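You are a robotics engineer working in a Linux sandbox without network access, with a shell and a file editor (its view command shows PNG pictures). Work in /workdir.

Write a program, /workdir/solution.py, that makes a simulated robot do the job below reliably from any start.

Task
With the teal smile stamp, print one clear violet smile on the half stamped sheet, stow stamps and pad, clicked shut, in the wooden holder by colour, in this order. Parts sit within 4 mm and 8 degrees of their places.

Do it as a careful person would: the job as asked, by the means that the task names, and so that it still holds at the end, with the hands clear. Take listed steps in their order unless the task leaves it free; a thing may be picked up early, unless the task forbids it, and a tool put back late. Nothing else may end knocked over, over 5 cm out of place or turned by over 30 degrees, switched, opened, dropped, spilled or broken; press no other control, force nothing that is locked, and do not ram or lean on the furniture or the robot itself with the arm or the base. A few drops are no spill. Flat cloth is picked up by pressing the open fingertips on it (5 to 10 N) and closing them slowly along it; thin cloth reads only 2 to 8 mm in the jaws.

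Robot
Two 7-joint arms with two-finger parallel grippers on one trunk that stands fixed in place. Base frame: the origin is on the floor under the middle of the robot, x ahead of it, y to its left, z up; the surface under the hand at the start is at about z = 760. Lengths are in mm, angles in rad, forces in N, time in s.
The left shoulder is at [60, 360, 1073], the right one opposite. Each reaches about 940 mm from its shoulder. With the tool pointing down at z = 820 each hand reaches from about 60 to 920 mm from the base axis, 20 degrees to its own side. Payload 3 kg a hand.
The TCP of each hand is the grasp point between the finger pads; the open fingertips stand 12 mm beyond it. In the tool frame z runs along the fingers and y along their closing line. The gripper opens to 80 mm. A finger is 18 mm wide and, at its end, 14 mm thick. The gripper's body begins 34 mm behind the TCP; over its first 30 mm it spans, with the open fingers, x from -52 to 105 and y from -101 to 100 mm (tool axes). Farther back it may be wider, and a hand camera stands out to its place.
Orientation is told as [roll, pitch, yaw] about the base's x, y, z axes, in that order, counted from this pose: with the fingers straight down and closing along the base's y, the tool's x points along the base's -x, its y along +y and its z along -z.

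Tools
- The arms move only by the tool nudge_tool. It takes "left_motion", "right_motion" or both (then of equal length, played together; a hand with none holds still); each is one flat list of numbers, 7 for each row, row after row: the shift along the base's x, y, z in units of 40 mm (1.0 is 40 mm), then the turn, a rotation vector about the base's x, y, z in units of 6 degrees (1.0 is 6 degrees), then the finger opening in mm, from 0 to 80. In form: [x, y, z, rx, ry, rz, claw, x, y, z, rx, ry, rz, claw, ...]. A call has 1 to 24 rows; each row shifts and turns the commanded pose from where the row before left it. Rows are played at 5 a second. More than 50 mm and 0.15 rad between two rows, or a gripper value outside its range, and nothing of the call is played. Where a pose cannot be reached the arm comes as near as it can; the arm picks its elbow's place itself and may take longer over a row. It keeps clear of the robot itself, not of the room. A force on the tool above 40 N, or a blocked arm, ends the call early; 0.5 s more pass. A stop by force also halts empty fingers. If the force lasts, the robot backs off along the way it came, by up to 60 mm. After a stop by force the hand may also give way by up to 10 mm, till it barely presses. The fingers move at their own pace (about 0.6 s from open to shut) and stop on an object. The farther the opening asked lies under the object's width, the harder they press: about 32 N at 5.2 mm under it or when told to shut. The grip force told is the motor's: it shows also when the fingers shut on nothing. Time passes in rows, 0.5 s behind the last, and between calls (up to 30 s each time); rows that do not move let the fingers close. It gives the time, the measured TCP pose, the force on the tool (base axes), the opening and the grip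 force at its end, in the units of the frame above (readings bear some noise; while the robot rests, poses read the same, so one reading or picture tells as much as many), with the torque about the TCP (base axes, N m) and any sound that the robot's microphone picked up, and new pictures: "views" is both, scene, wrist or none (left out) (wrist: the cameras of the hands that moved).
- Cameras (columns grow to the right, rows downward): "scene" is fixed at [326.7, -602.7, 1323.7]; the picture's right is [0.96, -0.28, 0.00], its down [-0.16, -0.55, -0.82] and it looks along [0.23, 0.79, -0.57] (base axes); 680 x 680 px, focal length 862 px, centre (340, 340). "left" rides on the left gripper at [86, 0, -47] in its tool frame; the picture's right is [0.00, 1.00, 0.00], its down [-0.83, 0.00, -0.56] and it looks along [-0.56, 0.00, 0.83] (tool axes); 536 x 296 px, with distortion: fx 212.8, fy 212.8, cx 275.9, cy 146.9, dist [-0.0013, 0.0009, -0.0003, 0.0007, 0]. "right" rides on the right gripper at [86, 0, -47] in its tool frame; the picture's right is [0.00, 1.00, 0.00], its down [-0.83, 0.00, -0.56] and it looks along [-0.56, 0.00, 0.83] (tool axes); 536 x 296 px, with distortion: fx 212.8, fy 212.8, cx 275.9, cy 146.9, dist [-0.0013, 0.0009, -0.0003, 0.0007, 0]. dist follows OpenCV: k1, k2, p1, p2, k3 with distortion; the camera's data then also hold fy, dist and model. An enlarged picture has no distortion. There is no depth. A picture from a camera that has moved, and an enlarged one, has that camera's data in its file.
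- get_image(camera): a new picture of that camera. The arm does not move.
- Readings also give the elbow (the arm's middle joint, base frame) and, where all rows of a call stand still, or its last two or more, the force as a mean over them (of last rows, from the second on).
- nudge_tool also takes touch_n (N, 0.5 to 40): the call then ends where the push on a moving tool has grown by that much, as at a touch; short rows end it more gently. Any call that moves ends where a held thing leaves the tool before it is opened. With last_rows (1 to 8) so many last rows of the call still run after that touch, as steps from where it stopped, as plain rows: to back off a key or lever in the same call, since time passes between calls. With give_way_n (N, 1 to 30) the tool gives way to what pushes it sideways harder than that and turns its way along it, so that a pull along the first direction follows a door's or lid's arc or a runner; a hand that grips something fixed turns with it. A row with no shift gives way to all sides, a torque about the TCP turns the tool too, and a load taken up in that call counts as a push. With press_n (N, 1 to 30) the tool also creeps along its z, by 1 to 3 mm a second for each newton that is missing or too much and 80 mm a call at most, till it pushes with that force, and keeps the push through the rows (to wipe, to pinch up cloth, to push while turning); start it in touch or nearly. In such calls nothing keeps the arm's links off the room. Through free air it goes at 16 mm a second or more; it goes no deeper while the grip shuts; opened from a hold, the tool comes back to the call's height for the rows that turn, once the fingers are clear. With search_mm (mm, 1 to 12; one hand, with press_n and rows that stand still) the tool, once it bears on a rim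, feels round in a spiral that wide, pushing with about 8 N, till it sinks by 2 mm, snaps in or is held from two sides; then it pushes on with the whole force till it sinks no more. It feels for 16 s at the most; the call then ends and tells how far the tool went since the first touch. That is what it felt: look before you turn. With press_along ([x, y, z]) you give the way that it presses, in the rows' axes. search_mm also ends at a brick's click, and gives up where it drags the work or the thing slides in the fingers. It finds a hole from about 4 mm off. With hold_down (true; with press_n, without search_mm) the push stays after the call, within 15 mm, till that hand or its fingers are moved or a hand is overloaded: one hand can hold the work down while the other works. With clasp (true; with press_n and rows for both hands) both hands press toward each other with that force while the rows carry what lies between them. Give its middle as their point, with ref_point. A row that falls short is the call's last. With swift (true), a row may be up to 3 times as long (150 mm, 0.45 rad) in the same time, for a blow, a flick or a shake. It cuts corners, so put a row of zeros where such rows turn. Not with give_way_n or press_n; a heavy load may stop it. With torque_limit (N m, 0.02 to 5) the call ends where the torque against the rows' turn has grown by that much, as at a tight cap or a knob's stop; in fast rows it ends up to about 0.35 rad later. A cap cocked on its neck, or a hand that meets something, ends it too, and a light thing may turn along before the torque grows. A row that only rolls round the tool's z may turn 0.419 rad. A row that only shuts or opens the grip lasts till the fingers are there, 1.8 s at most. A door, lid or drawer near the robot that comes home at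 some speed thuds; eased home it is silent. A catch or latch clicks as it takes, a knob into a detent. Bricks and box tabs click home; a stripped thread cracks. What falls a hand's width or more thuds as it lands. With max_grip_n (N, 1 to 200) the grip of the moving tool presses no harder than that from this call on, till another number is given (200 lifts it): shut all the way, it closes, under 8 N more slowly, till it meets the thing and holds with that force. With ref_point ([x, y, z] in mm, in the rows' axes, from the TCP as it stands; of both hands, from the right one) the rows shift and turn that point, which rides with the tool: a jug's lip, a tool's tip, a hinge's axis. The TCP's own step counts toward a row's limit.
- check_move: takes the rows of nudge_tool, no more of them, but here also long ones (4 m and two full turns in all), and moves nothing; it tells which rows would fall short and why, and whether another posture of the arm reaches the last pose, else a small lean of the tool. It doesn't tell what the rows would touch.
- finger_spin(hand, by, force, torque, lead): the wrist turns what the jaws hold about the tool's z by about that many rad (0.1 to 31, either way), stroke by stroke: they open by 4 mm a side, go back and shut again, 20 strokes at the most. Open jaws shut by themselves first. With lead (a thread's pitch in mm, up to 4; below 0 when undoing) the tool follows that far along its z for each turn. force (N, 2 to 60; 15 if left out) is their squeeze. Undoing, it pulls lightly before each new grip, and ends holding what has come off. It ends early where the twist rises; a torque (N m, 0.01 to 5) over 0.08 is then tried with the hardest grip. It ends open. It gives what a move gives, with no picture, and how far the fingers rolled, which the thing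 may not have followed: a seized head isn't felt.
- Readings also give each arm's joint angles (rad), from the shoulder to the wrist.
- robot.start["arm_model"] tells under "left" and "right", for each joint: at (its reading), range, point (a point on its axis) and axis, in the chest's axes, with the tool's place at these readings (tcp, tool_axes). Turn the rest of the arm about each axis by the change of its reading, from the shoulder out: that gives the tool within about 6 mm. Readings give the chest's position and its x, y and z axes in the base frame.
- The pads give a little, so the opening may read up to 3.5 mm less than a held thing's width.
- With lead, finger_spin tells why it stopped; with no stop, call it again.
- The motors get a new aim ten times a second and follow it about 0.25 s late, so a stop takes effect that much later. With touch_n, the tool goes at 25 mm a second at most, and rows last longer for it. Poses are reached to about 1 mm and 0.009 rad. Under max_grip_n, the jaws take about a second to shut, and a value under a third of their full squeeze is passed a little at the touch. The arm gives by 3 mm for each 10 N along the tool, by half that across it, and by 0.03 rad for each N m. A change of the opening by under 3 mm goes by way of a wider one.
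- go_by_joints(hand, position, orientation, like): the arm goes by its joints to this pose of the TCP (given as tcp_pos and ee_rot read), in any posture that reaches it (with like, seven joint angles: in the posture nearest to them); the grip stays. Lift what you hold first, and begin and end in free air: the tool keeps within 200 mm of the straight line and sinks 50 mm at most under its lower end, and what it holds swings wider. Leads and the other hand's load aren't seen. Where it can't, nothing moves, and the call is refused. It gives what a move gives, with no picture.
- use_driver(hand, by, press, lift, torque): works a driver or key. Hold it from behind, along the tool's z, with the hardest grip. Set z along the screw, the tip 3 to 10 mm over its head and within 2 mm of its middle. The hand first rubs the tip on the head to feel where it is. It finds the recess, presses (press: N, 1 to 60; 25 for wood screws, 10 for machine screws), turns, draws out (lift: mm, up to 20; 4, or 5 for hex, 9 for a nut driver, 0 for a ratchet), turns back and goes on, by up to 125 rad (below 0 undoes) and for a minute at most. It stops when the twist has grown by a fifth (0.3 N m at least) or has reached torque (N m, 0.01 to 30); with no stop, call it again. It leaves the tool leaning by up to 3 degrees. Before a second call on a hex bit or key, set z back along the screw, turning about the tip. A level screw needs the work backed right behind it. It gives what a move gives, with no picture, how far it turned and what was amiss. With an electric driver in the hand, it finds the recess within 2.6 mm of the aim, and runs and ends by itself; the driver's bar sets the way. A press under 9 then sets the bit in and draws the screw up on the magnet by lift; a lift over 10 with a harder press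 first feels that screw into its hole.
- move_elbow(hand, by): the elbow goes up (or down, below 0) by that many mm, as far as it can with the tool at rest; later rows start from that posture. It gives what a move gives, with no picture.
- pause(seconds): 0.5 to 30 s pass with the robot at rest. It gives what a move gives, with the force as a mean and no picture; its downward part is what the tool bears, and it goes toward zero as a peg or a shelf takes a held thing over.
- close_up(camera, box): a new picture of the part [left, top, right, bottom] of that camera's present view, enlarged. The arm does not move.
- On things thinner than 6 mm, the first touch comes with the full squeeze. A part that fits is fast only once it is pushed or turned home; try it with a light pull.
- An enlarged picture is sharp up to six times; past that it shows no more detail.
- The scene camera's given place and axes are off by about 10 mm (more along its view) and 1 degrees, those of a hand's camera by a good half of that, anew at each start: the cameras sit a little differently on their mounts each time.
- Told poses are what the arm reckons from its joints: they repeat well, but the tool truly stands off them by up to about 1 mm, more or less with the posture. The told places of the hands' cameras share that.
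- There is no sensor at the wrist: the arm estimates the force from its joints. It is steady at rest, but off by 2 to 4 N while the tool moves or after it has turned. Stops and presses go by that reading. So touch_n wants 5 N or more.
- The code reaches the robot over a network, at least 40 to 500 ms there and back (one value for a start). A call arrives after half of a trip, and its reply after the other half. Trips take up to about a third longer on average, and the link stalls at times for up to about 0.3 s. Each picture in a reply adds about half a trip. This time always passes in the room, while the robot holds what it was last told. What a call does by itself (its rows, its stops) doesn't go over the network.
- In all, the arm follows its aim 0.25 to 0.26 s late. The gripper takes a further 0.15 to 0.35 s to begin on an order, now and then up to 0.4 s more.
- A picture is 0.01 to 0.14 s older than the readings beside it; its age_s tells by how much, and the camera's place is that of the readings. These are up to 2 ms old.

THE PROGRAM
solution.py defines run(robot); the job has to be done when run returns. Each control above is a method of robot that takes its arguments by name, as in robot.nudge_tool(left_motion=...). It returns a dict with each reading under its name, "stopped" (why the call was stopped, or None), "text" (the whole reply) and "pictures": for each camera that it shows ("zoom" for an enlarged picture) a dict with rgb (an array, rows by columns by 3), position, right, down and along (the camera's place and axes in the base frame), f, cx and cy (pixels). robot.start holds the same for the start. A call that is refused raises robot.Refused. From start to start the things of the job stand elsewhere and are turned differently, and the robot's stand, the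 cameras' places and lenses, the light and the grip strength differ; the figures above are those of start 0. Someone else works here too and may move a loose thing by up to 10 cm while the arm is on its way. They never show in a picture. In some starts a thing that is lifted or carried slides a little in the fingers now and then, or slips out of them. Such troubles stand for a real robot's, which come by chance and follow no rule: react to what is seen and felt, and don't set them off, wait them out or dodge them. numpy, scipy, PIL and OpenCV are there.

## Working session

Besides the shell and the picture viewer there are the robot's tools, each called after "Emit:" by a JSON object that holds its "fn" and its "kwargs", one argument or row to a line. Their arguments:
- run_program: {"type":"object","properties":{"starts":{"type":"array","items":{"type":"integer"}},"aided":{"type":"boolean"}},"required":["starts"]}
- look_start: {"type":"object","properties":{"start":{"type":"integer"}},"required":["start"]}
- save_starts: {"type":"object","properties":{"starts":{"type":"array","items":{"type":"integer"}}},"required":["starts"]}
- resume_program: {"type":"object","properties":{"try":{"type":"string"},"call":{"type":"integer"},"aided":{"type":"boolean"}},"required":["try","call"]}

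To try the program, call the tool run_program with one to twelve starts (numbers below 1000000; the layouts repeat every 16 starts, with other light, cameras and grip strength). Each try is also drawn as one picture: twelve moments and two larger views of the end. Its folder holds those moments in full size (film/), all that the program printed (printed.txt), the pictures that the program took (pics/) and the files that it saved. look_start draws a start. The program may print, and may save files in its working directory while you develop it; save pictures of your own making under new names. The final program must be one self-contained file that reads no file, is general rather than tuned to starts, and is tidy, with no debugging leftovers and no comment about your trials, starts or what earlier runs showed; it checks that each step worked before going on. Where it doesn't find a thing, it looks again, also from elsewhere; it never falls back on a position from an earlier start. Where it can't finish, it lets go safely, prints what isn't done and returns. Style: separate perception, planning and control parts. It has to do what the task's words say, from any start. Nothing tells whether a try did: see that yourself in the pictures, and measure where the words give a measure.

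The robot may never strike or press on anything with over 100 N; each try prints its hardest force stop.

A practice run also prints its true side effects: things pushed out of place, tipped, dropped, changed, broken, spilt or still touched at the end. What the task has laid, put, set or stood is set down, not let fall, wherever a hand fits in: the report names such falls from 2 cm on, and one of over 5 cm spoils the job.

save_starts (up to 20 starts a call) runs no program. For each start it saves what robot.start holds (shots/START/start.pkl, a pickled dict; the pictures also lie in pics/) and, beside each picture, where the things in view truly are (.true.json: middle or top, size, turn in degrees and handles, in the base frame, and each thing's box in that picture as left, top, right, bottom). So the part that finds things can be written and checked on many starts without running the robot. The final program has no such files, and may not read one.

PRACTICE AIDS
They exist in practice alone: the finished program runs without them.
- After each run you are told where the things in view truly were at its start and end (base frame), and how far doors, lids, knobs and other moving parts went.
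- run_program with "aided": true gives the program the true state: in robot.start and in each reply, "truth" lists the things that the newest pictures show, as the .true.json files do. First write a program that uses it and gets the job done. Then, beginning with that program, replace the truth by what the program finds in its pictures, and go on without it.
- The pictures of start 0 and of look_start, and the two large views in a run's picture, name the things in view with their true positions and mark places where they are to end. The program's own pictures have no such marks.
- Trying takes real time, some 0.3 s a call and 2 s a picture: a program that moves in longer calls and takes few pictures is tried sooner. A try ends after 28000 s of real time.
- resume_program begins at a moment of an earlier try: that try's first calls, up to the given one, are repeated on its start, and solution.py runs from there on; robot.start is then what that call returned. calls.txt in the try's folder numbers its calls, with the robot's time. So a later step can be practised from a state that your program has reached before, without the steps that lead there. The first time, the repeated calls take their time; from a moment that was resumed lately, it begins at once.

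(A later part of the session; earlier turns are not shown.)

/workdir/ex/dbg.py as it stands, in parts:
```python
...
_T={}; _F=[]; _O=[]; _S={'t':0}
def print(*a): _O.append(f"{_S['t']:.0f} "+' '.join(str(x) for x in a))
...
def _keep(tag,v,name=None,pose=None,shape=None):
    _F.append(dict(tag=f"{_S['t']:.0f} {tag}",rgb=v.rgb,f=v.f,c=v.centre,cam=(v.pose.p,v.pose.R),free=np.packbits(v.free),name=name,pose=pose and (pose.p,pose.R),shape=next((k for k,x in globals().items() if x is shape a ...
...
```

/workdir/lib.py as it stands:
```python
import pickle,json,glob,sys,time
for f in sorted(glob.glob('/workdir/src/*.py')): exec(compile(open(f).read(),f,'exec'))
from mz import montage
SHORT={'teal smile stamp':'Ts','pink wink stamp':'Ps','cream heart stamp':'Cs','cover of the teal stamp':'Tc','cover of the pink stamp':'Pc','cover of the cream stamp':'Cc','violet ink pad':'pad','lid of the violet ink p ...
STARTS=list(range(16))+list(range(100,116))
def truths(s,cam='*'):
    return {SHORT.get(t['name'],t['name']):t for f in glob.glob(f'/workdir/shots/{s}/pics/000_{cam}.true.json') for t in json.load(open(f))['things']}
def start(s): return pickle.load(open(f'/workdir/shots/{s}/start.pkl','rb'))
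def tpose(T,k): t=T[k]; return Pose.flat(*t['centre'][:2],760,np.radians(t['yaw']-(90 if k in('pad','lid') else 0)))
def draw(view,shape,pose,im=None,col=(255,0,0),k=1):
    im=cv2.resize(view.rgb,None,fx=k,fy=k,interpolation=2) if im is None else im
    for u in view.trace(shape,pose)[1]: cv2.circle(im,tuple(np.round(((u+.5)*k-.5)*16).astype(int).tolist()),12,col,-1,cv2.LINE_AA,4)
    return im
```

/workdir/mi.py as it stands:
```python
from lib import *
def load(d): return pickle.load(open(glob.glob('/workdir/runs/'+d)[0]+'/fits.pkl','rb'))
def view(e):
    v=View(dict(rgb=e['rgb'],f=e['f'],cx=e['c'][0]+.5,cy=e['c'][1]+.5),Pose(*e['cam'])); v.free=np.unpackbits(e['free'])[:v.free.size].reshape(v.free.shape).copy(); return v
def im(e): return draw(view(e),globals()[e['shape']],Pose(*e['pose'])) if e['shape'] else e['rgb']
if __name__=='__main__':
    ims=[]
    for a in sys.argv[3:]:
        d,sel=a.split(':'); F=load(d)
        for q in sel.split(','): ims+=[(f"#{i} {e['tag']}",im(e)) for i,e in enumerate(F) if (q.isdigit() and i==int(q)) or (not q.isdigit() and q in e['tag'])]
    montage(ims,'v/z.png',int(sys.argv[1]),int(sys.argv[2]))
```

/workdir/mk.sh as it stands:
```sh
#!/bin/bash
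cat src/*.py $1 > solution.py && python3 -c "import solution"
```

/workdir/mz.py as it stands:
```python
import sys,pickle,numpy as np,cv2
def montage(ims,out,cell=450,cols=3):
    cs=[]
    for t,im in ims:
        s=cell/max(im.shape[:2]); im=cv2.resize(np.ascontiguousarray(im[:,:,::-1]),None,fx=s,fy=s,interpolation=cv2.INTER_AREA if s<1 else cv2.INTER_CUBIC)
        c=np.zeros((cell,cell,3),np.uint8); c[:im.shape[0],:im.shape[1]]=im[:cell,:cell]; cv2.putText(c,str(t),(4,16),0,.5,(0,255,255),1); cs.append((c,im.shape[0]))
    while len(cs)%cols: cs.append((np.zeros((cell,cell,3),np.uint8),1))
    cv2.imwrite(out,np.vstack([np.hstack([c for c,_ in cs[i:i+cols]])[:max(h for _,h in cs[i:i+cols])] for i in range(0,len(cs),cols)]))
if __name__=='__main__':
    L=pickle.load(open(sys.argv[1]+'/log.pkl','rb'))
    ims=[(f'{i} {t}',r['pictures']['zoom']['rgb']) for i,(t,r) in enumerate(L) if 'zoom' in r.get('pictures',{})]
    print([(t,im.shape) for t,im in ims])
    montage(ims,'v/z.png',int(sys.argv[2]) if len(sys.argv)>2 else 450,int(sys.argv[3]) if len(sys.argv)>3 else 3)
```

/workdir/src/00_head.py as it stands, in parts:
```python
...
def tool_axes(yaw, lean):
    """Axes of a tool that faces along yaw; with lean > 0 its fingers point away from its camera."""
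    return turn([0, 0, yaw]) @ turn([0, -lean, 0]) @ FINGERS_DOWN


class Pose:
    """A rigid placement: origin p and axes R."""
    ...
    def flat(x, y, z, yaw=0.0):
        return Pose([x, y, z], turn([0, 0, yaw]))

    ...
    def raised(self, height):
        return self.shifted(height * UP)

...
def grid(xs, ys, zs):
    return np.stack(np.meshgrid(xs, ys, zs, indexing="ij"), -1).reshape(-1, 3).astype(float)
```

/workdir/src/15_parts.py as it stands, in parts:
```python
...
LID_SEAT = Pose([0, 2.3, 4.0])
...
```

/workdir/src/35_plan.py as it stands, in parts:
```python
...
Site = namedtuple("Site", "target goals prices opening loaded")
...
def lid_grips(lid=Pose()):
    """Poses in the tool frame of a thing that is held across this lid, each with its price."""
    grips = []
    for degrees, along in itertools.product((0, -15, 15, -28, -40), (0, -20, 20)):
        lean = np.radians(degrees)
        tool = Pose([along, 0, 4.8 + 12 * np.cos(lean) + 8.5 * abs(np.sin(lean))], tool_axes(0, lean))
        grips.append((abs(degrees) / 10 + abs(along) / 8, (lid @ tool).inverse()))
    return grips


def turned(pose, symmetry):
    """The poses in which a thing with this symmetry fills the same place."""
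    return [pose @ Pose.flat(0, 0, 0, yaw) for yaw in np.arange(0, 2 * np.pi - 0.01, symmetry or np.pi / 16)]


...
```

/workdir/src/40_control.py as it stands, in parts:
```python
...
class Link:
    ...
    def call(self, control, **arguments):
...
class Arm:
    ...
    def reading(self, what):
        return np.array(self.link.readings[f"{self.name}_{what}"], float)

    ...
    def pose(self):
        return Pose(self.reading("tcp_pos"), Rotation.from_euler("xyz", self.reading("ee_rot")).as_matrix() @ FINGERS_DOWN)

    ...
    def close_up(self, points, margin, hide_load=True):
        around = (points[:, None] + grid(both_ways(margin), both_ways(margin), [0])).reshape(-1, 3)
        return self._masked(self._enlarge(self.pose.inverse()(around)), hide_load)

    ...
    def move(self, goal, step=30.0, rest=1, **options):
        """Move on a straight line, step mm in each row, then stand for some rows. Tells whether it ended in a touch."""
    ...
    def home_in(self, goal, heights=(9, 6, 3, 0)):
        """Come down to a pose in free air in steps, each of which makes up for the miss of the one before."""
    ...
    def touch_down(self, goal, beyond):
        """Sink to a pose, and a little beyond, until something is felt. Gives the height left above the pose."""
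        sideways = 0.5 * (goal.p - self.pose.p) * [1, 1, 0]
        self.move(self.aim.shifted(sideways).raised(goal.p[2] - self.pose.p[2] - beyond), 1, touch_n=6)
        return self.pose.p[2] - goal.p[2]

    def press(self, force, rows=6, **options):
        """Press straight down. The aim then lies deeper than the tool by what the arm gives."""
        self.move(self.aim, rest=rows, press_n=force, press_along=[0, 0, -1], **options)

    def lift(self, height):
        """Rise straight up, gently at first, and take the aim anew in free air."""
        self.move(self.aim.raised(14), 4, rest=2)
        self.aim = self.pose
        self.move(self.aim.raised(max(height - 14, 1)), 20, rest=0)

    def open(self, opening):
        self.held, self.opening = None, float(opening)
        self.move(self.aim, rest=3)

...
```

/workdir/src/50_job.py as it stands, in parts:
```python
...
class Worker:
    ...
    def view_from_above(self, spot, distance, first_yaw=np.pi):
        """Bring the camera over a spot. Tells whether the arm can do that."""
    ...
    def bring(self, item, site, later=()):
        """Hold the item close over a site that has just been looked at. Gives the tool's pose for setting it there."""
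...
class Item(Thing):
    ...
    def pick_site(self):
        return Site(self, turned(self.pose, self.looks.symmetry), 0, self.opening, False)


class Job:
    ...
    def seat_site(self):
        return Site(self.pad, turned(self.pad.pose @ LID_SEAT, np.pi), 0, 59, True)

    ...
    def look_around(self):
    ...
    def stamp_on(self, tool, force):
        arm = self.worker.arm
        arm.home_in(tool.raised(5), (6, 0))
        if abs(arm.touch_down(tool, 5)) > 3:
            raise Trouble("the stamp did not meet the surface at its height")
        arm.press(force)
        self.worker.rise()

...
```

```bash
cd /workdir && python3 - <<'E'
p='src/35_plan.py'; s=open(p).read()
s=s.replace("for degrees, along in itertools.product((0, -15, 15, -28, -40), (0, -20, 20)):","for degrees, along, yaw in itertools.product((0, -15, 15, -28, -40), (0, -20, 20), (0, np.pi)):")
s=s.replace("8.5 * abs(np.sin(lean))], tool_axes(0, lean))","8.5 * abs(np.sin(lean))], tool_axes(yaw, lean))")
open(p,'w').write(s)
p='src/50_job.py'; s=open(p).read()
s=s.replace("return Site(self, turned(self.pose, self.looks.symmetry), 0, self.opening, False)","return Site(self, [self.pose] if self.looks.symmetry else turned(self.pose, 0), 0, self.opening, False)")
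s=s.replace("turned(self.pad.pose @ LID_SEAT, np.pi), 0, 59, True)","[self.pad.pose @ LID_SEAT], 0, 59, True)")
open(p,'w').write(s)
E
./mk.sh ex/dbg.py
```

```text
(no output)
```

Emit:
{"fn": "run_program", "kwargs": {
  "starts": [1,2,3,4,5,6,7],
  "aided": true
}}

```text
start 1: the program ran to its end; ended at 343 s after 284 calls; force stops 0; side effects: violet pad lid is still touched; picture: runs/017_start1/film.png
truly, at the start (base frame, mm): teal smile stamp middle [789.0, -122.0, 780.0], turned -82.0 degrees; half stamped sheet middle [723.0, -391.0, 760.0], its own corners [[563.0, -305.0, 760.0], [589.0, -514.0, 760.0], [884.0, -477.0, 760.0], [858.0, -269.0, 761.0]], 100% lying open; wooden stamp holder middle [762.0, 31.0, 774.0], turned -88.0 degrees; violet ink pad middle [658.0, -233.0, 766.0], turned -78.0 degrees; cover of the teal stamp middle [657.0, -111.0, 763.0], turned -172.0 degrees; cover of the pink stamp middle [630.0, -20.0, 763.0], turned 22.0 degrees; cover of the cream stamp middle [596.0, -127.0, 763.0], turned 77.0 degrees; lid of the violet ink pad middle [798.0, -207.0, 766.0], turned -108.0 degrees; pink wink stamp middle [705.0, -128.0, 780.0], turned 40.0 degrees; cream heart stamp middle [889.0, -113.0, 780.0], turned 9.0 degrees
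truly, at the end (base frame, mm): teal smile stamp middle [717.0, -16.0, 802.0], turned 7.0 degrees; half stamped sheet middle [723.0, -391.0, 760.0], its own corners [[563.0, -306.0, 760.0], [589.0, -514.0, 760.0], [884.0, -477.0, 760.0], [858.0, -269.0, 761.0]], 100% lying open; wooden stamp holder middle [762.0, 31.0, 774.0], turned -88.0 degrees; violet ink pad middle [655.0, -231.0, 766.0], turned -78.0 degrees; cover of the teal stamp middle [717.0, -16.0, 783.0], turned -71.0 degrees; cover of the pink stamp middle [762.0, -15.0, 783.0], turned 11.0 degrees; cover of the cream stamp middle [809.0, -14.0, 783.0], turned -81.0 degrees; lid of the violet ink pad middle [657.0, -233.0, 876.0], turned -78.0 degrees; pink wink stamp middle [762.0, -15.0, 802.0], turned 40.0 degrees; cream heart stamp middle [809.0, -14.0, 802.0], turned 76.0 degrees
69 ink 0.5018931426167438 | 280 shut the pad: the pad stayed on the table | 300 shut the pad: the pad stayed on the table | 322 shut the pad: the pad stayed on the table | 343 shut the pad: the pad stayed on the table | 343 not done: shut the pad | 343 cpu 23

start 2: the program ran to its end; ended at 474 s after 360 calls; force stops 0; side effects: stamped sheet was pushed out of place; picture: runs/017_start2/film.png
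truly, at the start (base frame, mm): teal smile stamp middle [741.0, 19.0, 780.0], turned -98.0 degrees; half stamped sheet middle [673.0, -241.0, 760.0], its own corners [[513.0, -155.0, 760.0], [539.0, -364.0, 760.0], [834.0, -327.0, 760.0], [808.0, -119.0, 761.0]], 100% lying open; wooden stamp holder middle [685.0, 187.0, 774.0], turned -92.0 degrees; violet ink pad middle [645.0, -65.0, 766.0], turned -15.0 degrees; cover of the teal stamp middle [623.0, 36.0, 763.0], turned 74.0 degrees; cover of the pink stamp middle [572.0, 256.0, 763.0], turned 98.0 degrees; cover of the cream stamp middle [558.0, 96.0, 763.0], turned -116.0 degrees; lid of the violet ink pad middle [798.0, -73.0, 766.0], turned -83.0 degrees; pink wink stamp middle [685.0, 38.0, 780.0], turned 44.0 degrees; cream heart stamp middle [874.0, 192.0, 780.0], turned 7.0 degrees
truly, at the end (base frame, mm): teal smile stamp middle [638.0, 142.0, 802.0], turned -8.0 degrees; half stamped sheet middle [726.0, -228.0, 760.0], its own corners [[569.0, -136.0, 760.0], [587.0, -345.0, 760.0], [883.0, -320.0, 760.0], [864.0, -111.0, 761.0]], 100% lying open; wooden stamp holder middle [685.0, 187.0, 774.0], turned -92.0 degrees; violet ink pad middle [686.0, 220.0, 786.0], turned -91.0 degrees; cover of the teal stamp middle [638.0, 142.0, 783.0], turned 164.0 degrees; cover of the pink stamp middle [683.0, 141.0, 783.0], turned 64.0 degrees; lid of the violet ink pad middle [686.0, 217.0, 790.0], turned -91.0 degrees; pink wink stamp middle [683.0, 141.0, 802.0], turned 32.0 degrees; cream heart stamp middle [730.0, 139.0, 802.0], turned 30.0 degrees
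76 print the smile: the teal stamp slipped out of the fingers | 77 !! STOP nudge_tool stopped in row 1 (right hand): the held thing left the tool; the commanded pose is now the measured one | 78 print the smile: the right arm was stopped: stopped in row 1 (right hand): the held thing left the tool; the commanded pose is now the measured one | 145 ink 0.00042069835927639884 | 474 cpu 50

start 3: the program ran to its end; ended at 346 s after 274 calls; force stops 0; side effects: none; picture: runs/017_start3/film.png
truly, at the start (base frame, mm): teal smile stamp middle [805.0, -163.0, 780.0], turned -71.0 degrees; half stamped sheet middle [673.0, -441.0, 760.0], its own corners [[513.0, -355.0, 760.0], [539.0, -564.0, 760.0], [834.0, -527.0, 760.0], [808.0, -319.0, 761.0]], 100% lying open; wooden stamp holder middle [736.0, 10.0, 774.0], turned -144.0 degrees; violet ink pad middle [636.0, -260.0, 766.0], turned -93.0 degrees; cover of the teal stamp middle [576.0, -155.0, 763.0], turned -36.0 degrees; cover of the pink stamp middle [553.0, 55.0, 763.0], turned -162.0 degrees; cover of the cream stamp middle [597.0, -83.0, 763.0], turned -71.0 degrees; lid of the violet ink pad middle [809.0, -253.0, 766.0], turned -95.0 degrees; pink wink stamp middle [647.0, -172.0, 780.0], turned 13.0 degrees; cream heart stamp middle [893.0, -95.0, 780.0], turned 53.0 degrees
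truly, at the end (base frame, mm): teal smile stamp middle [673.0, 21.0, 802.0], turned -14.0 degrees; half stamped sheet middle [669.0, -442.0, 760.0], its own corners [[506.0, -360.0, 760.0], [537.0, -568.0, 760.0], [831.0, -524.0, 760.0], [800.0, -316.0, 761.0]], 100% lying open; wooden stamp holder middle [738.0, 11.0, 774.0], turned -144.0 degrees; violet ink pad middle [766.0, 32.0, 786.0], turned -144.0 degrees; cover of the teal stamp middle [673.0, 21.0, 783.0], turned 9.0 degrees; cover of the pink stamp middle [700.0, -16.0, 783.0], turned 64.0 degrees; cover of the cream stamp middle [728.0, -53.0, 783.0], turned -81.0 degrees; lid of the violet ink pad middle [764.0, 31.0, 790.0], turned -144.0 degrees; pink wink stamp middle [700.0, -16.0, 802.0], turned -43.0 degrees; cream heart stamp middle [728.0, -53.0, 802.0], turned 153.0 degrees
84 ink 0.7968026924694994 | 298 shut the pad: the pad stayed on the table | 346 cpu 31

start 4: the program ran to its end; ended at 572 s after 480 calls; force stops 0; side effects: none; picture: runs/017_start4/film.png
truly, at the start (base frame, mm): teal smile stamp middle [748.0, -116.0, 780.0], turned -100.0 degrees; half stamped sheet middle [673.0, -441.0, 760.0], its own corners [[513.0, -355.0, 760.0], [539.0, -564.0, 760.0], [834.0, -527.0, 760.0], [808.0, -319.0, 761.0]], 100% lying open; wooden stamp holder middle [738.0, 39.0, 774.0], turned 142.0 degrees; violet ink pad middle [608.0, -252.0, 766.0], turned -59.0 degrees; cover of the teal stamp middle [597.0, -132.0, 763.0], turned -65.0 degrees; cover of the pink stamp middle [586.0, 11.0, 763.0], turned 53.0 degrees; cover of the cream stamp middle [660.0, -159.0, 763.0], turned -167.0 degrees; lid of the violet ink pad middle [820.0, -262.0, 766.0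], turned -81.0 degrees; pink wink stamp middle [690.0, -96.0, 780.0], turned -25.0 degrees; cream heart stamp middle [795.0, -138.0, 780.0], turned -118.0 degrees
truly, at the end (base frame, mm): teal smile stamp middle [729.0, 102.0, 802.0], turned -34.0 degrees; half stamped sheet middle [673.0, -441.0, 760.0], its own corners [[513.0, -355.0, 760.0], [538.0, -563.0, 760.0], [833.0, -527.0, 760.0], [808.0, -319.0, 761.0]], 100% lying open; wooden stamp holder middle [738.0, 38.0, 774.0], turned 142.0 degrees; violet ink pad middle [609.0, -252.0, 766.0], turned -59.0 degrees; cover of the teal stamp middle [729.0, 102.0, 783.0], turned 2.0 degrees; cover of the pink stamp middle [701.0, 66.0, 783.0], turned 98.0 degrees; cover of the cream stamp middle [673.0, 30.0, 783.0], turned -111.0 degrees; lid of the violet ink pad middle [820.0, -262.0, 766.0], turned -81.0 degrees; pink wink stamp middle [701.0, 66.0, 802.0], turned 31.0 degrees; cream heart stamp middle [673.0, 30.0, 802.0], turned -51.0 degrees
90 ink 0.4320572149768616 | 343 shut the pad: the lid does not stay in its place | 422 shut the pad: the lid does not stay in its place | 497 shut the pad: the lid does not stay in its place | 572 shut the pad: the lid does not stay in its place | 572 not done: shut the pad | 572 cpu 98

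start 5: the program ran to its end; ended at 418 s after 352 calls; force stops 0; side effects: violet pad lid is still touched; picture: runs/017_start5/film.png
truly, at the start (base frame, mm): teal smile stamp middle [774.0, 39.0, 780.0], turned -96.0 degrees; half stamped sheet middle [673.0, -241.0, 760.0], its own corners [[513.0, -155.0, 760.0], [539.0, -364.0, 760.0], [834.0, -327.0, 760.0], [808.0, -119.0, 761.0]], 100% lying open; wooden stamp holder middle [726.0, 191.0, 774.0], turned -103.0 degrees; violet ink pad middle [614.0, -74.0, 766.0], turned -123.0 degrees; cover of the teal stamp middle [563.0, 37.0, 763.0], turned -91.0 degrees; cover of the pink stamp middle [571.0, 243.0, 763.0], turned -42.0 degrees; cover of the cream stamp middle [575.0, 113.0, 763.0], turned -94.0 degrees; lid of the violet ink pad middle [762.0, -59.0, 766.0], turned -76.0 degrees; pink wink stamp middle [616.0, 32.0, 780.0], turned -85.0 degrees; cream heart stamp middle [838.0, 41.0, 780.0], turned 149.0 degrees
truly, at the end (base frame, mm): teal smile stamp middle [671.0, 157.0, 802.0], turned -73.0 degrees; half stamped sheet middle [694.0, -240.0, 760.0], its own corners [[536.0, -151.0, 760.0], [557.0, -360.0, 760.0], [853.0, -329.0, 760.0], [831.0, -121.0, 761.0]], 100% lying open; wooden stamp holder middle [726.0, 191.0, 774.0], turned -103.0 degrees; violet ink pad middle [613.0, -72.0, 766.0], turned -122.0 degrees; lid of the violet ink pad middle [553.0, -151.0, 836.0], turned -122.0 degrees; pink wink stamp middle [715.0, 147.0, 802.0], turned -62.0 degrees; cream heart stamp middle [760.0, 136.0, 802.0], turned -179.0 degrees
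131 ink 0.6062263357172907 | 355 shut the pad: the pad stayed on the table | 375 shut the pad: the pad stayed on the table | 396 shut the pad: the pad stayed on the table | 418 shut the pad: the pad stayed on the table | 418 not done: shut the pad | 418 cpu 48

start 6: the program ran to its end; ended at 487 s after 341 calls; force stops 0; side effects: none; picture: runs/017_start6/film.png
truly, at the start (base frame, mm): teal smile stamp middle [732.0, 11.0, 780.0], turned -92.0 degrees; half stamped sheet middle [673.0, -241.0, 760.0], its own corners [[513.0, -155.0, 760.0], [539.0, -364.0, 760.0], [834.0, -327.0, 760.0], [808.0, -119.0, 761.0]], 100% lying open; wooden stamp holder middle [763.0, 157.0, 774.0], turned -47.0 degrees; violet ink pad middle [583.0, -57.0, 766.0], turned -92.0 degrees; cover of the teal stamp middle [568.0, 40.0, 763.0], turned -104.0 degrees; cover of the pink stamp middle [586.0, 256.0, 763.0], turned 118.0 degrees; cover of the cream stamp middle [595.0, 121.0, 763.0], turned -109.0 degrees; lid of the violet ink pad middle [786.0, -68.0, 766.0], turned -105.0 degrees; pink wink stamp middle [669.0, 25.0, 780.0], turned -5.0 degrees; cream heart stamp middle [828.0, 12.0, 780.0], turned 94.0 degrees
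truly, at the end (base frame, mm): teal smile stamp middle [760.0, 92.0, 802.0], turned -81.0 degrees; half stamped sheet middle [669.0, -238.0, 760.0], its own corners [[513.0, -145.0, 760.0], [529.0, -354.0, 760.0], [825.0, -331.0, 760.0], [809.0, -122.0, 761.0]], 100% lying open; wooden stamp holder middle [763.0, 157.0, 774.0], turned -47.0 degrees; violet ink pad middle [739.0, 181.0, 786.0], turned -47.0 degrees; cover of the teal stamp middle [760.0, 92.0, 783.0], turned -93.0 degrees; cover of the pink stamp middle [795.0, 123.0, 783.0], turned 85.0 degrees; cover of the cream stamp middle [829.0, 155.0, 783.0], turned 150.0 degrees; lid of the violet ink pad middle [741.0, 179.0, 790.0], turned -47.0 degrees; pink wink stamp middle [795.0, 123.0, 802.0], turned 75.0 degrees; cream heart stamp middle [829.0, 155.0, 802.0], turned 173.0 degrees
94 ink 0.8073201514514093 | 437 stow the pad: the pad or its place keeps shifting | 486 cpu 53

start 7: the program ran to its end; ended at 218 s after 180 calls; force stops 0; side effects: none; picture: runs/017_start7/film.png
truly, at the start (base frame, mm): teal smile stamp middle [754.0, -72.0, 780.0], turned -86.0 degrees; half stamped sheet middle [673.0, -341.0, 760.0], its own corners [[513.0, -255.0, 760.0], [539.0, -464.0, 760.0], [834.0, -427.0, 760.0], [808.0, -219.0, 761.0]], 100% lying open; wooden stamp holder middle [717.0, 141.0, 774.0], turned 128.0 degrees; violet ink pad middle [607.0, -150.0, 766.0], turned -95.0 degrees; cover of the teal stamp middle [544.0, -67.0, 763.0], turned 114.0 degrees; cover of the pink stamp middle [558.0, 126.0, 763.0], turned 139.0 degrees; cover of the cream stamp middle [545.0, 17.0, 763.0], turned -161.0 degrees; lid of the violet ink pad middle [812.0, -150.0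, 766.0], turned -103.0 degrees; pink wink stamp middle [696.0, -58.0, 780.0], turned 9.0 degrees; cream heart stamp middle [848.0, -41.0, 780.0], turned -140.0 degrees
truly, at the end (base frame, mm): teal smile stamp middle [585.0, -234.0, 771.0], turned -74.0 degrees; half stamped sheet middle [673.0, -341.0, 760.0], its own corners [[513.0, -256.0, 760.0], [539.0, -464.0, 760.0], [834.0, -427.0, 760.0], [808.0, -219.0, 761.0]], 100% lying open; wooden stamp holder middle [717.0, 141.0, 774.0], turned 128.0 degrees; violet ink pad middle [607.0, -150.0, 766.0], turned -95.0 degrees; cover of the teal stamp middle [544.0, -67.0, 763.0], turned 114.0 degrees; cover of the pink stamp middle [558.0, 126.0, 763.0], turned 139.0 degrees; cover of the cream stamp middle [545.0, 17.0, 763.0], turned -161.0 degrees; lid of the violet ink pad middle [812.0, -150.0, 766.0], turned -103.0 degrees; pink wink stamp middle [696.0, -58.0, 780.0], turned 9.0 degrees; cream heart stamp middle [848.0, -41.0, 780.0], turned -140.0 degrees
126 ink None | 132 !! STOP go_by_joints stopped (right hand): the held thing left the tool; the commanded pose is now the measured one | 133 shut the teal stamp: the teal stamp slipped out of the fingers | 159 shut the teal stamp: not found: teal stamp | 188 shut the teal stamp: not found: teal stamp | 218 shut the teal stamp: not found: teal stamp | 218 not done: shut the teal stamp | 218 cpu 25
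```

```bash
cd /workdir; for s in 1 2 3 4 5 6 7; do echo == $s; sed '/done: print/q' runs/017_start$s/out.txt | sed -n '/done: find/,$p' | grep -E 'grip|touch|press|held|STOP|NOT|slip' | cut -c1-130; done; python3 mi.py 300 4 017_start{1,2,3,4,5,6,7}:' ink'
```

```text
== 1
9    grip teal stamp ('right', 0, [0.0, 0.0, 31.0], 5)
36    #15 held teal stamp w 18.0 sup 0.49 0.88 SLID [0.1, 0.1, -0.2] [0.0, 0.3, 0.0] (0,)
39    #18 held teal stamp w 18.0 sup 0.86 0.86 (0,)
46    touch [0.1, -0.1, 0.9] w 18.0 ([660.0, -235.0, 792.0], -161.0, 1)
47    press 10 [660.5, -234.5, 803.4] [-2.2, -1.5, 10.1] ([661.0, -235.0, 792.0], -161.0, 0)
52    #19 held teal stamp w 18.0 sup 0.84 0.84 (0,)
56    #22 held teal stamp w 18.0 sup 0.83 0.83 (0,)
62    touch [0.1, -0.0, 0.3] w 18.0 ([611.0, -328.0, 780.0], 165.0, 1)
64    press 12 [612.3, -327.4, 791.1] [-0.6, -0.6, 12.3] ([612.0, -328.0, 780.0], 165.0, 0)
== 2
23    grip teal stamp ('right', 12, [-1.0, 0.0, 32.0], 5)
49    #25 held teal stamp w 18.1 sup 0.70 0.81 (0,)
52    #28 held teal stamp w 18.1 sup 0.79 0.79 (0,)
59    touch [0.1, -0.1, 1.0] w 18.1 ([648.0, -66.0, 792.0], -110.0, 0)
61    press 10 [647.6, -65.9, 803.9] [-2.3, -1.3, 10.6] ([648.0, -65.0, 792.0], -110.0, 0)
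66    #29 held teal stamp w 18.1 sup 0.62 0.79 SLID [-0.4, 0.1, 0.5] [0.0, -1.5, -0.0] (0,)
70    #32 held teal stamp w 18.1 sup 0.73 0.73 (2,)
70    #33 NOT sheet [676.8, -239.5, 760.0] [-0.0, -0.0, 7.7] d 6.5 sup 0.44 seen 0.85 col 1.00 ([673.0, -241.0, 760.0], None, None
72    #36 held teal stamp w 18.1 sup 0.72 0.72 (2,)
76 print the smile: the teal stamp slipped out of the fingers
77 !! STOP nudge_tool stopped in row 1 (right hand): the held thing left the tool; the commanded pose is now the measured one
78 print the smile: the right arm was stopped: stopped in row 1 (right hand): the held thing left the tool; the commanded pose is 
85    grip teal stamp ('right', 0, [0.0, 0.0, 31.0], 5)
110    #43 held teal stamp w 18.2 sup 0.76 0.76 (0,)
114    #46 held teal stamp w 18.2 sup 0.78 0.78 (0,)
120    touch [0.1, -0.1, 0.7] w 18.2 ([648.0, -65.0, 792.0], -110.0, 0)
122    press 10 [649.4, -64.4, 803.3] [-0.3, 2.5, 8.6] ([650.0, -64.0, 792.0], -110.0, 0)
128    #47 held teal stamp w 18.2 sup 0.80 0.80 (0,)
132    #50 held teal stamp w 18.2 sup 0.77 0.77 (0,)
138    touch [0.2, 0.5, -0.1] w 18.2 ([567.0, -239.0, 780.0], -177.0, 0)
140    press 12 [567.4, -238.3, 790.9] [-1.8, -1.0, 10.4] ([568.0, -239.0, 780.0], -177.0, 0)
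== 3
21    grip teal stamp ('right', 0, [0.0, 0.0, 31.0], 5)
46    #20 held teal stamp w 18.3 sup 0.70 0.74 (0,)
50    #23 held teal stamp w 18.3 sup 0.64 0.75 (0,)
57    touch [-0.1, -0.2, 0.6] w 18.3 ([635.0, -263.0, 792.0], -15.0, 0)
59    press 10 [636.3, -262.9, 802.7] [-0.9, -0.1, 8.0] ([636.0, -263.0, 792.0], -15.0, 0)
65    #24 held teal stamp w 18.3 sup 0.74 0.89 SLID [0.4, 0.1, 0.1] [0.2, 0.6, -0.0] (0,)
67    #27 held teal stamp w 18.3 sup 0.87 0.87 (0,)
71    #30 held teal stamp w 18.3 sup 0.89 0.89 (0,)
77    touch [0.9, -0.1, 0.1] w 18.3 ([568.0, -442.0, 780.0], -127.0, 0)
79    press 12 [568.9, -442.9, 790.6] [-1.9, 0.7, 12.7] ([569.0, -443.0, 780.0], -127.0, 0)
== 4
21    grip teal stamp ('right', 22, [-2.0, 0.0, 35.0], 5)
54    #19 held teal stamp w 17.1 sup 0.35 0.87 SLID [-1.3, 0.1, 1.9] [0.1, -0.1, -0.0] (1,)
57    #22 held teal stamp w 17.1 sup 0.87 0.87 (1,)
64    touch [0.4, 0.2, -0.4] w 17.1 ([609.0, -254.0, 792.0], -112.0, 0)
66    press 10 [606.2, -254.9, 806.6] [-1.6, 1.6, 9.8] ([610.0, -254.0, 792.0], -112.0, 0)
72    #23 held teal stamp w 17.1 sup 0.81 0.81 (0,)
76    #26 held teal stamp w 17.1 sup 0.87 0.87 (0,)
82    touch [-0.0, -0.2, -0.9] w 17.1 ([566.0, -444.0, 780.0], -55.0, 0)
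84    press 12 [564.7, -446.2, 794.5] [-1.2, 0.5, 12.6] ([566.0, -444.0, 780.0], -55.0, 0)
== 5
22    grip teal stamp ('right', 22, [-2.0, 0.0, 35.0], 5)
51    #18 held teal stamp w 17.0 sup 0.60 0.84 SLID [-0.5, -0.0, 1.3] [-0.0, 2.1, 0.0] (0,)
51    #19 NOT pad [615.0, -74.6, 760.0] [-0.0, 0.0, 147.3] d 0.6 sup 0.51 seen 1.00 col 0.94 ([614.0, -74.0, 766.0], -123.0, 0)
51    #21 NOT pad [615.0, -74.6, 760.0] [-0.0, 0.0, 147.3] d 2.4 sup 0.51 seen 1.00 col 0.96 ([614.0, -74.0, 766.0], -123.0, 0)
51    #22 NOT pad [589.4, -58.3, 760.0] [-0.0, 0.0, 147.4] d 4.1 sup 0.18 seen 0.90 col 0.66 ([614.0, -74.0, 766.0], -123.0, 0)
51    #23 NOT pad [636.1, -88.1, 760.0] [-0.0, -0.0, 147.4] d 4.8 sup 0.23 seen 1.00 col 0.60 ([614.0, -74.0, 766.0], -123.0, 0)
51    #24 NOT pad [730.9, 280.8, 760.0] [-0.0, -0.0, 74.0] d 15.7 sup 0.00 seen 0.00 col 0.00 ([614.0, -74.0, 766.0], -123.0, 0)
51    #25 NOT pad [800.0, 263.4, 760.0] [-0.0, -0.0, 84.9] d 15.4 sup 0.00 seen 0.00 col 0.00 ([614.0, -74.0, 766.0], -123.0, 0)
51    #26 NOT pad [615.4, -55.1, 760.0] [0.0, -0.0, 41.3] d 7.5 sup 0.09 seen 1.00 col 0.58 ([614.0, -74.0, 766.0], -123.0, 0)
63    #29 held teal stamp w 17.0 sup 0.85 0.85 (2,)
63    #30 NOT pad [615.4, -74.6, 760.0] [-0.0, 0.0, 147.3] d 0.8 sup 0.51 seen 1.00 col 0.94 ([614.0, -74.0, 766.0], -123.0, 0)
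63    #32 NOT pad [615.6, -74.5, 760.0] [-0.0, 0.0, 147.3] d 2.6 sup 0.51 seen 1.00 col 0.98 ([614.0, -74.0, 766.0], -123.0, 0)
63    #33 NOT pad [588.9, -57.4, 760.0] [-0.0, 0.0, 147.3] d 5.1 sup 0.21 seen 0.89 col 0.73 ([614.0, -74.0, 766.0], -123.0, 0)
63    #34 NOT pad [638.2, -89.0, 760.0] [-0.0, -0.0, 147.4] d 3.0 sup 0.25 seen 1.00 col 0.63 ([614.0, -74.0, 766.0], -123.0, 0)
63    #35 NOT pad [595.8, -84.7, 760.0] [-0.0, -0.0, 70.8] d 8.9 sup 0.15 seen 0.80 col 0.70 ([614.0, -74.0, 766.0], -123.0, 0)
73    #38 held teal stamp w 16.8 sup 0.71 0.93 SLID [-0.5, 0.1, -0.1] [0.0, -4.9, -0.0] (2,)
75    #39 held teal stamp w 16.8 sup 0.65 0.88 SLID [-0.1, -0.0, 0.5] [0.0, 2.0, -0.0] (3,)
75    #40 NOT pad [615.1, -74.1, 760.0] [-0.0, -0.0, 147.3] d 0.4 sup 0.52 seen 1.00 col 0.93 ([614.0, -74.0, 766.0], -123.0, 0)
75    #42 NOT pad [615.1, -74.0, 760.0] [-0.0, -0.0, 147.3] d 3.0 sup 0.53 seen 1.00 col 0.89 ([614.0, -74.0, 766.0], -123.0, 0)
75    #43 NOT pad [584.7, -54.6, 760.0] [-0.0, 0.0, 147.3] d 5.5 sup 0.23 seen 0.89 col 0.73 ([614.0, -74.0, 766.0], -123.0, 0)
75    #44 NOT pad [635.3, -87.1, 760.0] [-0.0, -0.0, 147.4] d 6.1 sup 0.26 seen 1.00 col 0.54 ([614.0, -74.0, 766.0], -123.0, 0)
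75    #45 NOT pad [788.4, 263.2, 760.0] [-0.0, -0.0, 84.9] d 18.3 sup 0.00 seen 0.00 col 0.00 ([614.0, -74.0, 766.0], -123.0, 0)
75    #46 NOT pad [730.5, 275.9, 760.0] [-0.0, -0.0, 76.0] d 14.8 sup 0.00 seen 0.00 col 0.00 ([614.0, -74.0, 766.0], -123.0, 0)
86    #49 held teal stamp w 16.8 sup 0.79 0.79 (1,)
86    #50 NOT pad [615.3, -74.3, 760.0] [-0.0, 0.0, 147.3] d 0.8 sup 0.51 seen 1.00 col 0.96 ([614.0, -74.0, 766.0], -123.0, 0)
86    #52 NOT pad [615.3, -74.2, 760.0] [-0.0, 0.0, 147.6] d 2.8 sup 0.51 seen 1.00 col 0.94 ([614.0, -74.0, 766.0], -123.0, 0)
86    #53 NOT pad [590.3, -58.4, 760.0] [-0.0, 0.0, 147.7] d 3.8 sup 0.21 seen 0.92 col 0.67 ([614.0, -74.0, 766.0], -123.0, 0)
86    #54 NOT pad [636.9, -87.9, 760.0] [-0.0, -0.0, 147.7] d 4.6 sup 0.22 seen 1.00 col 0.61 ([614.0, -74.0, 766.0], -123.0, 0)
86    #55 NOT pad [596.3, -85.1, 760.0] [-0.0, -0.0, 69.6] d 8.8 sup 0.16 seen 0.83 col 0.70 ([614.0, -74.0, 766.0], -123.0, 0)
86    #56 NOT pad [799.4, 264.8, 760.0] [-0.0, -0.0, 78.5] d 13.3 sup 0.00 seen 0.00 col 0.00 ([614.0, -74.0, 766.0], -123.0, 0)
97    #59 held teal stamp w 16.8 sup 0.62 0.85 SLID [0.8, 0.0, 0.3] [-0.0, 2.5, 0.0] (1,)
100    #62 held teal stamp w 16.8 sup 0.75 0.94 SLID [-0.5, 0.0, -0.4] [0.0, -4.0, -0.0] (2,)
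107    touch [0.2, -0.6, 0.8] w 16.8 ([614.0, -76.0, 792.0], -108.0, 2)
109    press 10 [613.1, -76.9, 808.2] [-2.0, -2.0, 8.6] ([614.0, -76.0, 792.0], -108.0, 2)
113    #63 held teal stamp w 16.8 sup 0.73 0.83 (2,)
117    #66 held teal stamp w 16.8 sup 0.87 0.87 (2,)
123    touch [0.2, -0.3, 0.2] w 16.8 ([569.0, -243.0, 780.0], -119.0, 2)
125    press 12 [568.6, -243.6, 795.6] [-1.7, -0.9, 12.3] ([570.0, -243.0, 780.0], -118.0, 1)
== 6
8    grip teal stamp ('right', 22, [-2.0, 0.0, 35.0], 5)
46    #15 held teal stamp w 17.2 sup 0.75 0.75 (0,)
49    #18 held teal stamp w 17.2 sup 0.74 0.88 SLID [-0.3, 0.0, -0.1] [0.1, -1.4, -0.0] (0,)
57    touch [0.0, 0.4, 1.0] w 17.2 ([582.0, -58.0, 792.0], -13.0, 1)
58    press 10 [582.8, -59.8, 807.2] [1.3, -0.3, 9.1] ([582.0, -59.0, 792.0], -13.0, 1)
63    #19 held teal stamp w 17.2 sup 0.52 0.71 SLID [-0.6, -0.0, 0.2] [0.0, -0.8, -0.0] (1,)
63    #20 NOT sheet [676.4, -238.7, 760.0] [-0.0, -0.0, 7.5] d 5.6 sup 0.39 seen 0.89 col 1.00 ([673.0, -241.0, 760.0], None, None
63    #22 NOT sheet [668.5, -241.7, 760.0] [0.0, -0.0, 7.2] d 7.2 sup 0.54 seen 0.90 col 1.00 ([673.0, -241.0, 760.0], None, None)
63    #23 NOT sheet [766.0, -266.5, 760.0] [0.0, -0.0, 31.3] d 8.4 sup 0.12 seen 0.77 col 0.85 ([673.0, -241.0, 760.0], None, None
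63    #24 NOT sheet [882.2, -157.2, 760.0] [-0.0, -0.0, 32.1] d 34.4 sup 0.14 seen 0.89 col 0.63 ([673.0, -241.0, 760.0], None, No
63    #25 NOT sheet [676.1, -329.0, 760.0] [0.0, -0.0, 33.0] d 3.9 sup 0.22 seen 0.55 col 0.74 ([673.0, -241.0, 760.0], None, None
63    #26 NOT sheet [589.1, -251.5, 760.0] [0.0, -0.0, 7.2] d 4.2 sup 0.43 seen 0.90 col 0.64 ([673.0, -241.0, 760.0], None, None)
63    #27 NOT sheet [898.8, -69.6, 760.0] [-0.0, 0.0, 174.5] d 27.3 sup 0.26 seen 0.76 col 0.33 ([673.0, -241.0, 760.0], None, Non
74    #30 held teal stamp w 17.2 sup 0.67 0.82 SLID [0.5, 0.0, 0.2] [-0.0, 3.0, 0.0] (1,)
78    #33 held teal stamp w 17.2 sup 0.67 0.88 SLID [-0.1, -0.0, -0.2] [0.0, -2.3, -0.0] (2,)
86    touch [0.5, -0.2, 0.2] w 17.2 ([580.0, -329.0, 780.0], -58.0, 1)
88    press 12 [580.1, -330.9, 794.9] [-1.5, 0.7, 12.4] ([581.0, -330.0, 780.0], -58.0, 1)
== 7
28    grip teal stamp ('right', 32, [-5.0, 0.0, 40.0], 5)
65    #23 held teal stamp w 15.6 sup 0.68 0.87 SLID [-1.2, 0.1, 0.7] [0.0, -3.1, -0.0] (0,)
65    #24 NOT pad [605.7, -150.6, 760.0] [0.0, 0.0, 174.7] d 2.6 sup 0.42 seen 1.00 col 1.00 ([607.0, -150.0, 766.0], -95.0, 0)
65    #26 NOT pad [605.7, -150.4, 760.0] [-0.0, 0.0, 174.2] d 0.8 sup 0.44 seen 1.00 col 1.00 ([607.0, -150.0, 766.0], -95.0, 0)
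65    #27 NOT pad [632.0, -153.2, 760.0] [0.0, 0.0, 173.2] d 1.1 sup 0.34 seen 0.91 col 0.67 ([607.0, -150.0, 766.0], -95.0, 0)
65    #28 NOT pad [584.3, -147.9, 760.0] [-0.0, -0.0, 173.9] d 6.1 sup 0.33 seen 1.00 col 0.67 ([607.0, -150.0, 766.0], -95.0, 0)
65    #29 NOT pad [608.2, -125.6, 760.0] [0.0, 0.0, 102.4] d 11.7 sup 0.04 seen 1.00 col 0.58 ([607.0, -150.0, 766.0], -95.0, 0)
65    #30 NOT pad [605.0, -174.5, 760.0] [-0.0, 0.0, 69.8] d 10.0 sup 0.06 seen 1.00 col 0.58 ([607.0, -150.0, 766.0], -95.0, 0)
65    #31 NOT pad [651.6, -154.2, 760.0] [0.0, -0.0, 174.4] d 7.8 sup 0.27 seen 0.78 col 0.67 ([607.0, -150.0, 766.0], -95.0, 0)
72    #33 NOT pad [604.0, -150.3, 760.0] [-0.0, 0.0, 1.7] d 2.7 sup 0.30 seen 0.62 col 1.00 ([607.0, -150.0, 766.0], -95.0, 0)
75    #35 NOT pad [648.8, -136.5, 760.0] [0.0, 0.0, 90.9] d 4.3 sup 0.13 seen 0.38 col 0.60 ([607.0, -150.0, 766.0], -95.0, 0)
84    #39 held teal stamp w 15.2 sup 0.87 0.87 (3,)
88    #42 held teal stamp w 15.2 sup 0.91 0.91 (3,)
94    touch [0.4, -0.2, 1.4] w 15.2 ([607.0, -152.0, 793.0], -20.0, 3)
96    press 10 [607.7, -156.0, 812.2] [-2.6, -0.4, 10.0] ([608.0, -152.0, 793.0], -20.0, 3)
105    #43 held teal stamp w 15.2 sup 0.74 0.82 (3,)
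110    #46 held teal stamp w 15.2 sup 0.74 0.88 SLID [0.2, 0.0, 0.4] [0.0, 1.1, -0.0] (3,)
117    touch [-0.5, 0.0, 0.3] w 15.2 ([566.0, -342.0, 780.0], -166.0, 2)
118    press 12 [563.7, -338.3, 799.7] [-1.2, -0.2, 11.3] ([566.0, -342.0, 780.0], -166.0, 1)Traceback (most recent call last):
  File "/workdir/mi.py", line 11, in <module>
    montage(ims,'v/z.png',int(sys.argv[1]),int(sys.argv[2]))
    ~~~~~~~^^^^^^^^^^^^^^^^^^^^^^^^^^^^^^^^^^^^^^^^^^^^^^^^^
  File "/workdir/mz.py", line 8, in montage
    cv2.imwrite(out,np.vstack([np.hstack([c for c,_ in cs[i:i+cols]])[:max(h for _,h in cs[i:i+cols])] for i in range(0,len(cs),cols)]))
                    ~~~~~~~~~^^^^^^^^^^^^^^^^^^^^^^^^^^^^^^^^^^^^^^^^^^^^^^^^^^^^^^^^^^^^^^^^^^^^^^^^^^^^^^^^^^^^^^^^^^^^^^^^^^^^^^^^^^
    return _nx.concatenate(arrs, 0, dtype=dtype, casting=casting)
           ~~~~~~~~~~~~~~~^^^^^^^^^^^^^^^^^^^^^^^^^^^^^^^^^^^^^^^
ValueError: need at least one array to concatenate
```

View /workdir/v/z.png

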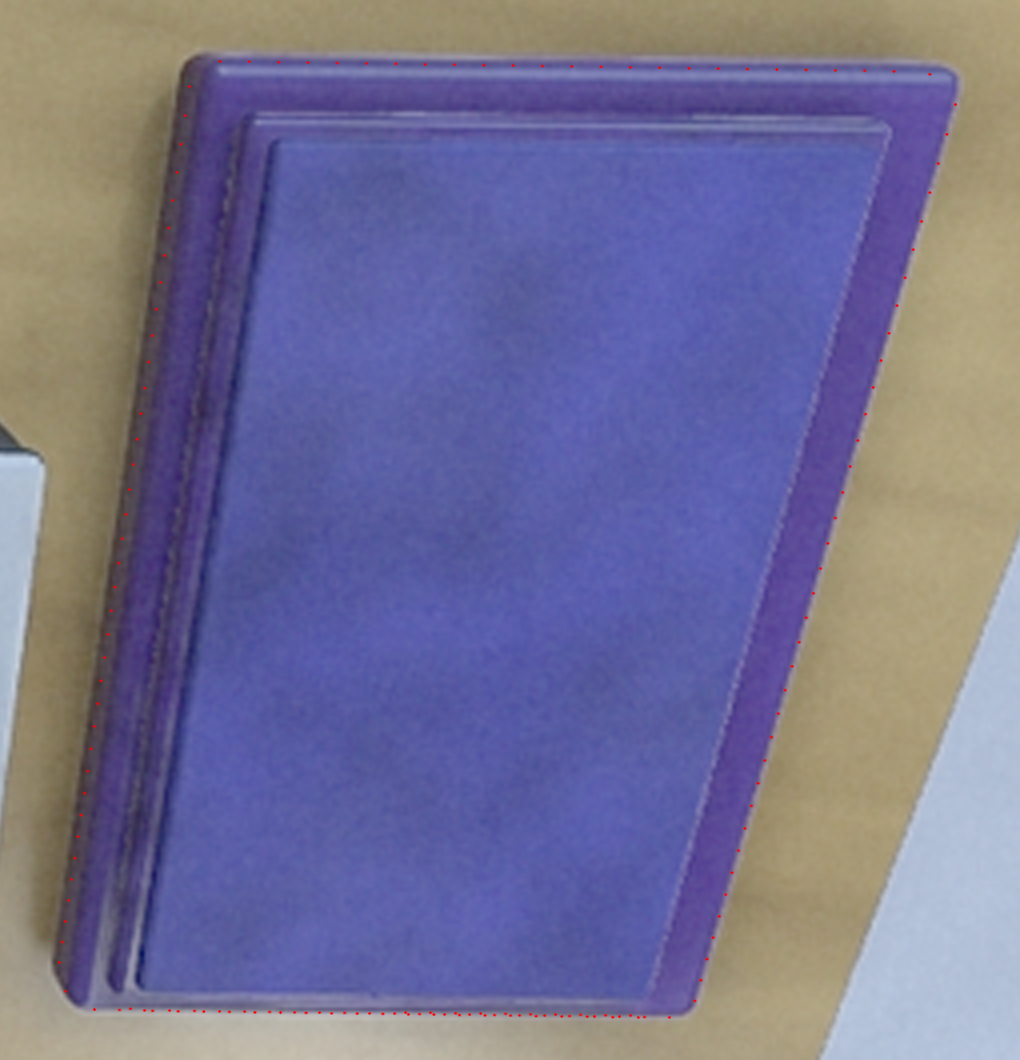

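```bash
cd /workdir && python3 mi.py 300 4 017_start{1,2,3,4,5,6,7}:smile; for s in 2 5; do grep -n -B1 -A5 '"press_n": 12\|press_n=12\|press_n.: 12' runs/017_start$s/calls.txt | cut -c1-260; done; grep -E 'sheet' runs/017_start2/out.txt | cut -c1-150
```

```text
10    #18 see sheet [678.1, -241.9, 760.0] [-0.0, -0.0, 7.1] d 2.3 sup 0.93 seen 0.86 col 1.00 ([673.0, -241.0, 760.0], None, None)
18    #21 NOT sheet [673.3, -240.2, 760.0] [-0.0, -0.0, 6.8] d 5.1 sup 0.87 seen 0.07 col 1.00 ([673.0, -241.0, 760.0], None, None)
23    #22 see sheet [675.9, -242.7, 760.0] [-0.0, -0.0, 7.2] d 2.4 sup 1.00 seen 1.00 col 1.00 ([673.0, -241.0, 760.0], None, None)
66    #30 see sheet [670.4, -240.9, 760.0] [-0.0, 0.0, 7.5] d 7.7 sup 0.65 seen 0.84 col 1.00 ([673.0, -241.0, 760.0], None, None)
70    #33 NOT sheet [676.8, -239.5, 760.0] [-0.0, -0.0, 7.7] d 6.5 sup 0.44 seen 0.85 col 1.00 ([673.0, -241.0, 760.0], None, None)
70    #35 see sheet [669.5, -240.5, 760.0] [-0.0, -0.0, 7.6] d 3.5 sup 0.56 seen 0.89 col 1.00 ([673.0, -241.0, 760.0], None, None)
72    #37 see sheet [670.5, -240.8, 760.0] [-0.0, -0.0, 7.5] d 1.0 sup 0.62 seen 0.89 col 1.00 ([673.0, -241.0, 760.0], None, None)
128    #48 see sheet [671.1, -239.3, 760.0] [-0.0, 0.0, 6.6] d 1.6 sup 0.95 seen 0.86 col 1.00 ([672.0, -240.0, 760.0], None, None)
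```

View /workdir/v/z.png

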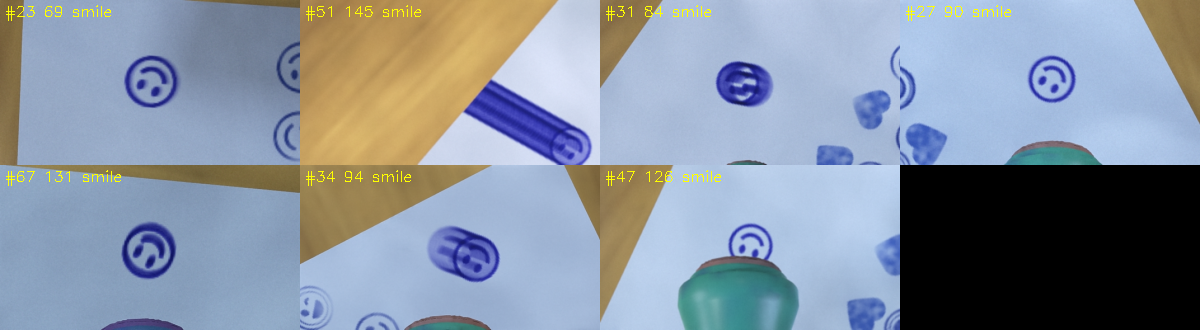

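```bash
cd /workdir && awk '$0 ~ /^ *(6[5-9]|7[0-9]) /' runs/017_start2/calls.txt | cut -c1-220 | head -20; head -3 runs/017_start2/calls.txt | cut -c1-200; ls runs/017_start2 runs/017_start2/film
```

```text
65 69.6 s close_up
66 70.5 s close_up
67 70.9 s get_image
68 71.2 s close_up
69 72.5 s go_by_joints
70 72.6 s close_up
71 73.4 s close_up
72 73.7 s get_image
73 75.0 s nudge_tool
74 76.5 s nudge_tool
75 77.3 s nudge_tool
76 78.5 s pause
77 80.4 s nudge_tool
78 81.2 s nudge_tool
79 85.3 s go_by_joints
1 0.1 s close_up
2 0.3 s close_up
3 0.7 s close_up
runs/017_start2:
calls.txt
film
film.png
fits.pkl
out.txt
pics
printed.txt
solution.py

runs/017_start2/film:
00_0s.png
01_31s.png
02_54s.png
03_79s.png
04_104s.png
05_132s.png
06_158s.png
07_200s.png
08_249s.png
09_311s.png
10_386s.png
11_474s.png
```

```bash
cd /workdir && python3 -c "
from lib import *
print(truths(2)['sheet'])"; cat > ex/e4.py <<'E'
def _sheet():
    t=_T['sheet']; c=np.array(next(v for k,v in t.items() if 'corner' in k),float); a=(c[2]+c[3]-c[0]-c[1]); return Pose.flat(*c.mean(0)[:2],760,np.arctan2(a[1],a[0])),c
def _run(robot):
    job=Job(robot); job.look_around(); w=job.worker; st=job.stamps['teal']; st.grips=st.grips[:1]
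    tool,_=w.bring(st,job.ink_site,[job.print_site]); job.stamp_on(tool,10)
    tool,_=w.bring(st,job.print_site); arm=w.arm; off=tool.p-(tool@arm.grip).p
    for x,y in [(-105,14),(-127,0),(-127,42),(-127,84),(-106,42),(-99,63),(-85,42),(-85,0),(-85,-42),(-106,-21),(-120,-21),(-127,-42),(-127,-63),(-103,-76),(-127,-84),(-85,-84)]:
        S,c0=_sheet(); t=Pose(S([x,y,0])+off,tool.R); L=[]
        def log(tag): L.append(f"{tag} {np.round((_sheet()[1]-c0).mean(0)[:2],1).tolist()} z{_sheet()[1][:,2].max()-760:.0f} tool {np.round(arm.pose.p-t.p,1).tolist()} F{arm.reading('ft_force')[2]:.0f}".replace(', ',','))
        arm.move(t.raised(20)); arm.home_in(t.raised(5),(6,0)); arm.touch_down(t,5); log('T'); arm.press(12); log('P'); w.link.call('pause',seconds=1); log('W'); arm.lift(20); log('L')
        print('  ',x,y,*L)
    w.view_from_above(_sheet()[0]([-100,0,0]),260,tool.yaw+np.pi); _keep('smile',arm.close_up(_sheet()[0](grid([-150,-60],[-105,105],[0])),5))
E
./mk.sh "ex/dbg.py ex/e4.py"
```

```text
{'name': 'half stamped sheet', 'centre': [673.0, -241.0, 760.0], 'corners': [[834.0, -327.0, 760.0], [808.0, -119.0, 761.0], [513.0, -155.0, 760.0], [539.0, -364.0, 760.0]], 'top_z': 761.0, 'own_corners': [[513.0, -155.0, 760.0], [539.0, -364.0, 760.0], [834.0, -327.0, 760.0], [808.0, -119.0, 761.0]], 'lies_open': 1.0, 'box': [0, 113, 141, 226]}
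```

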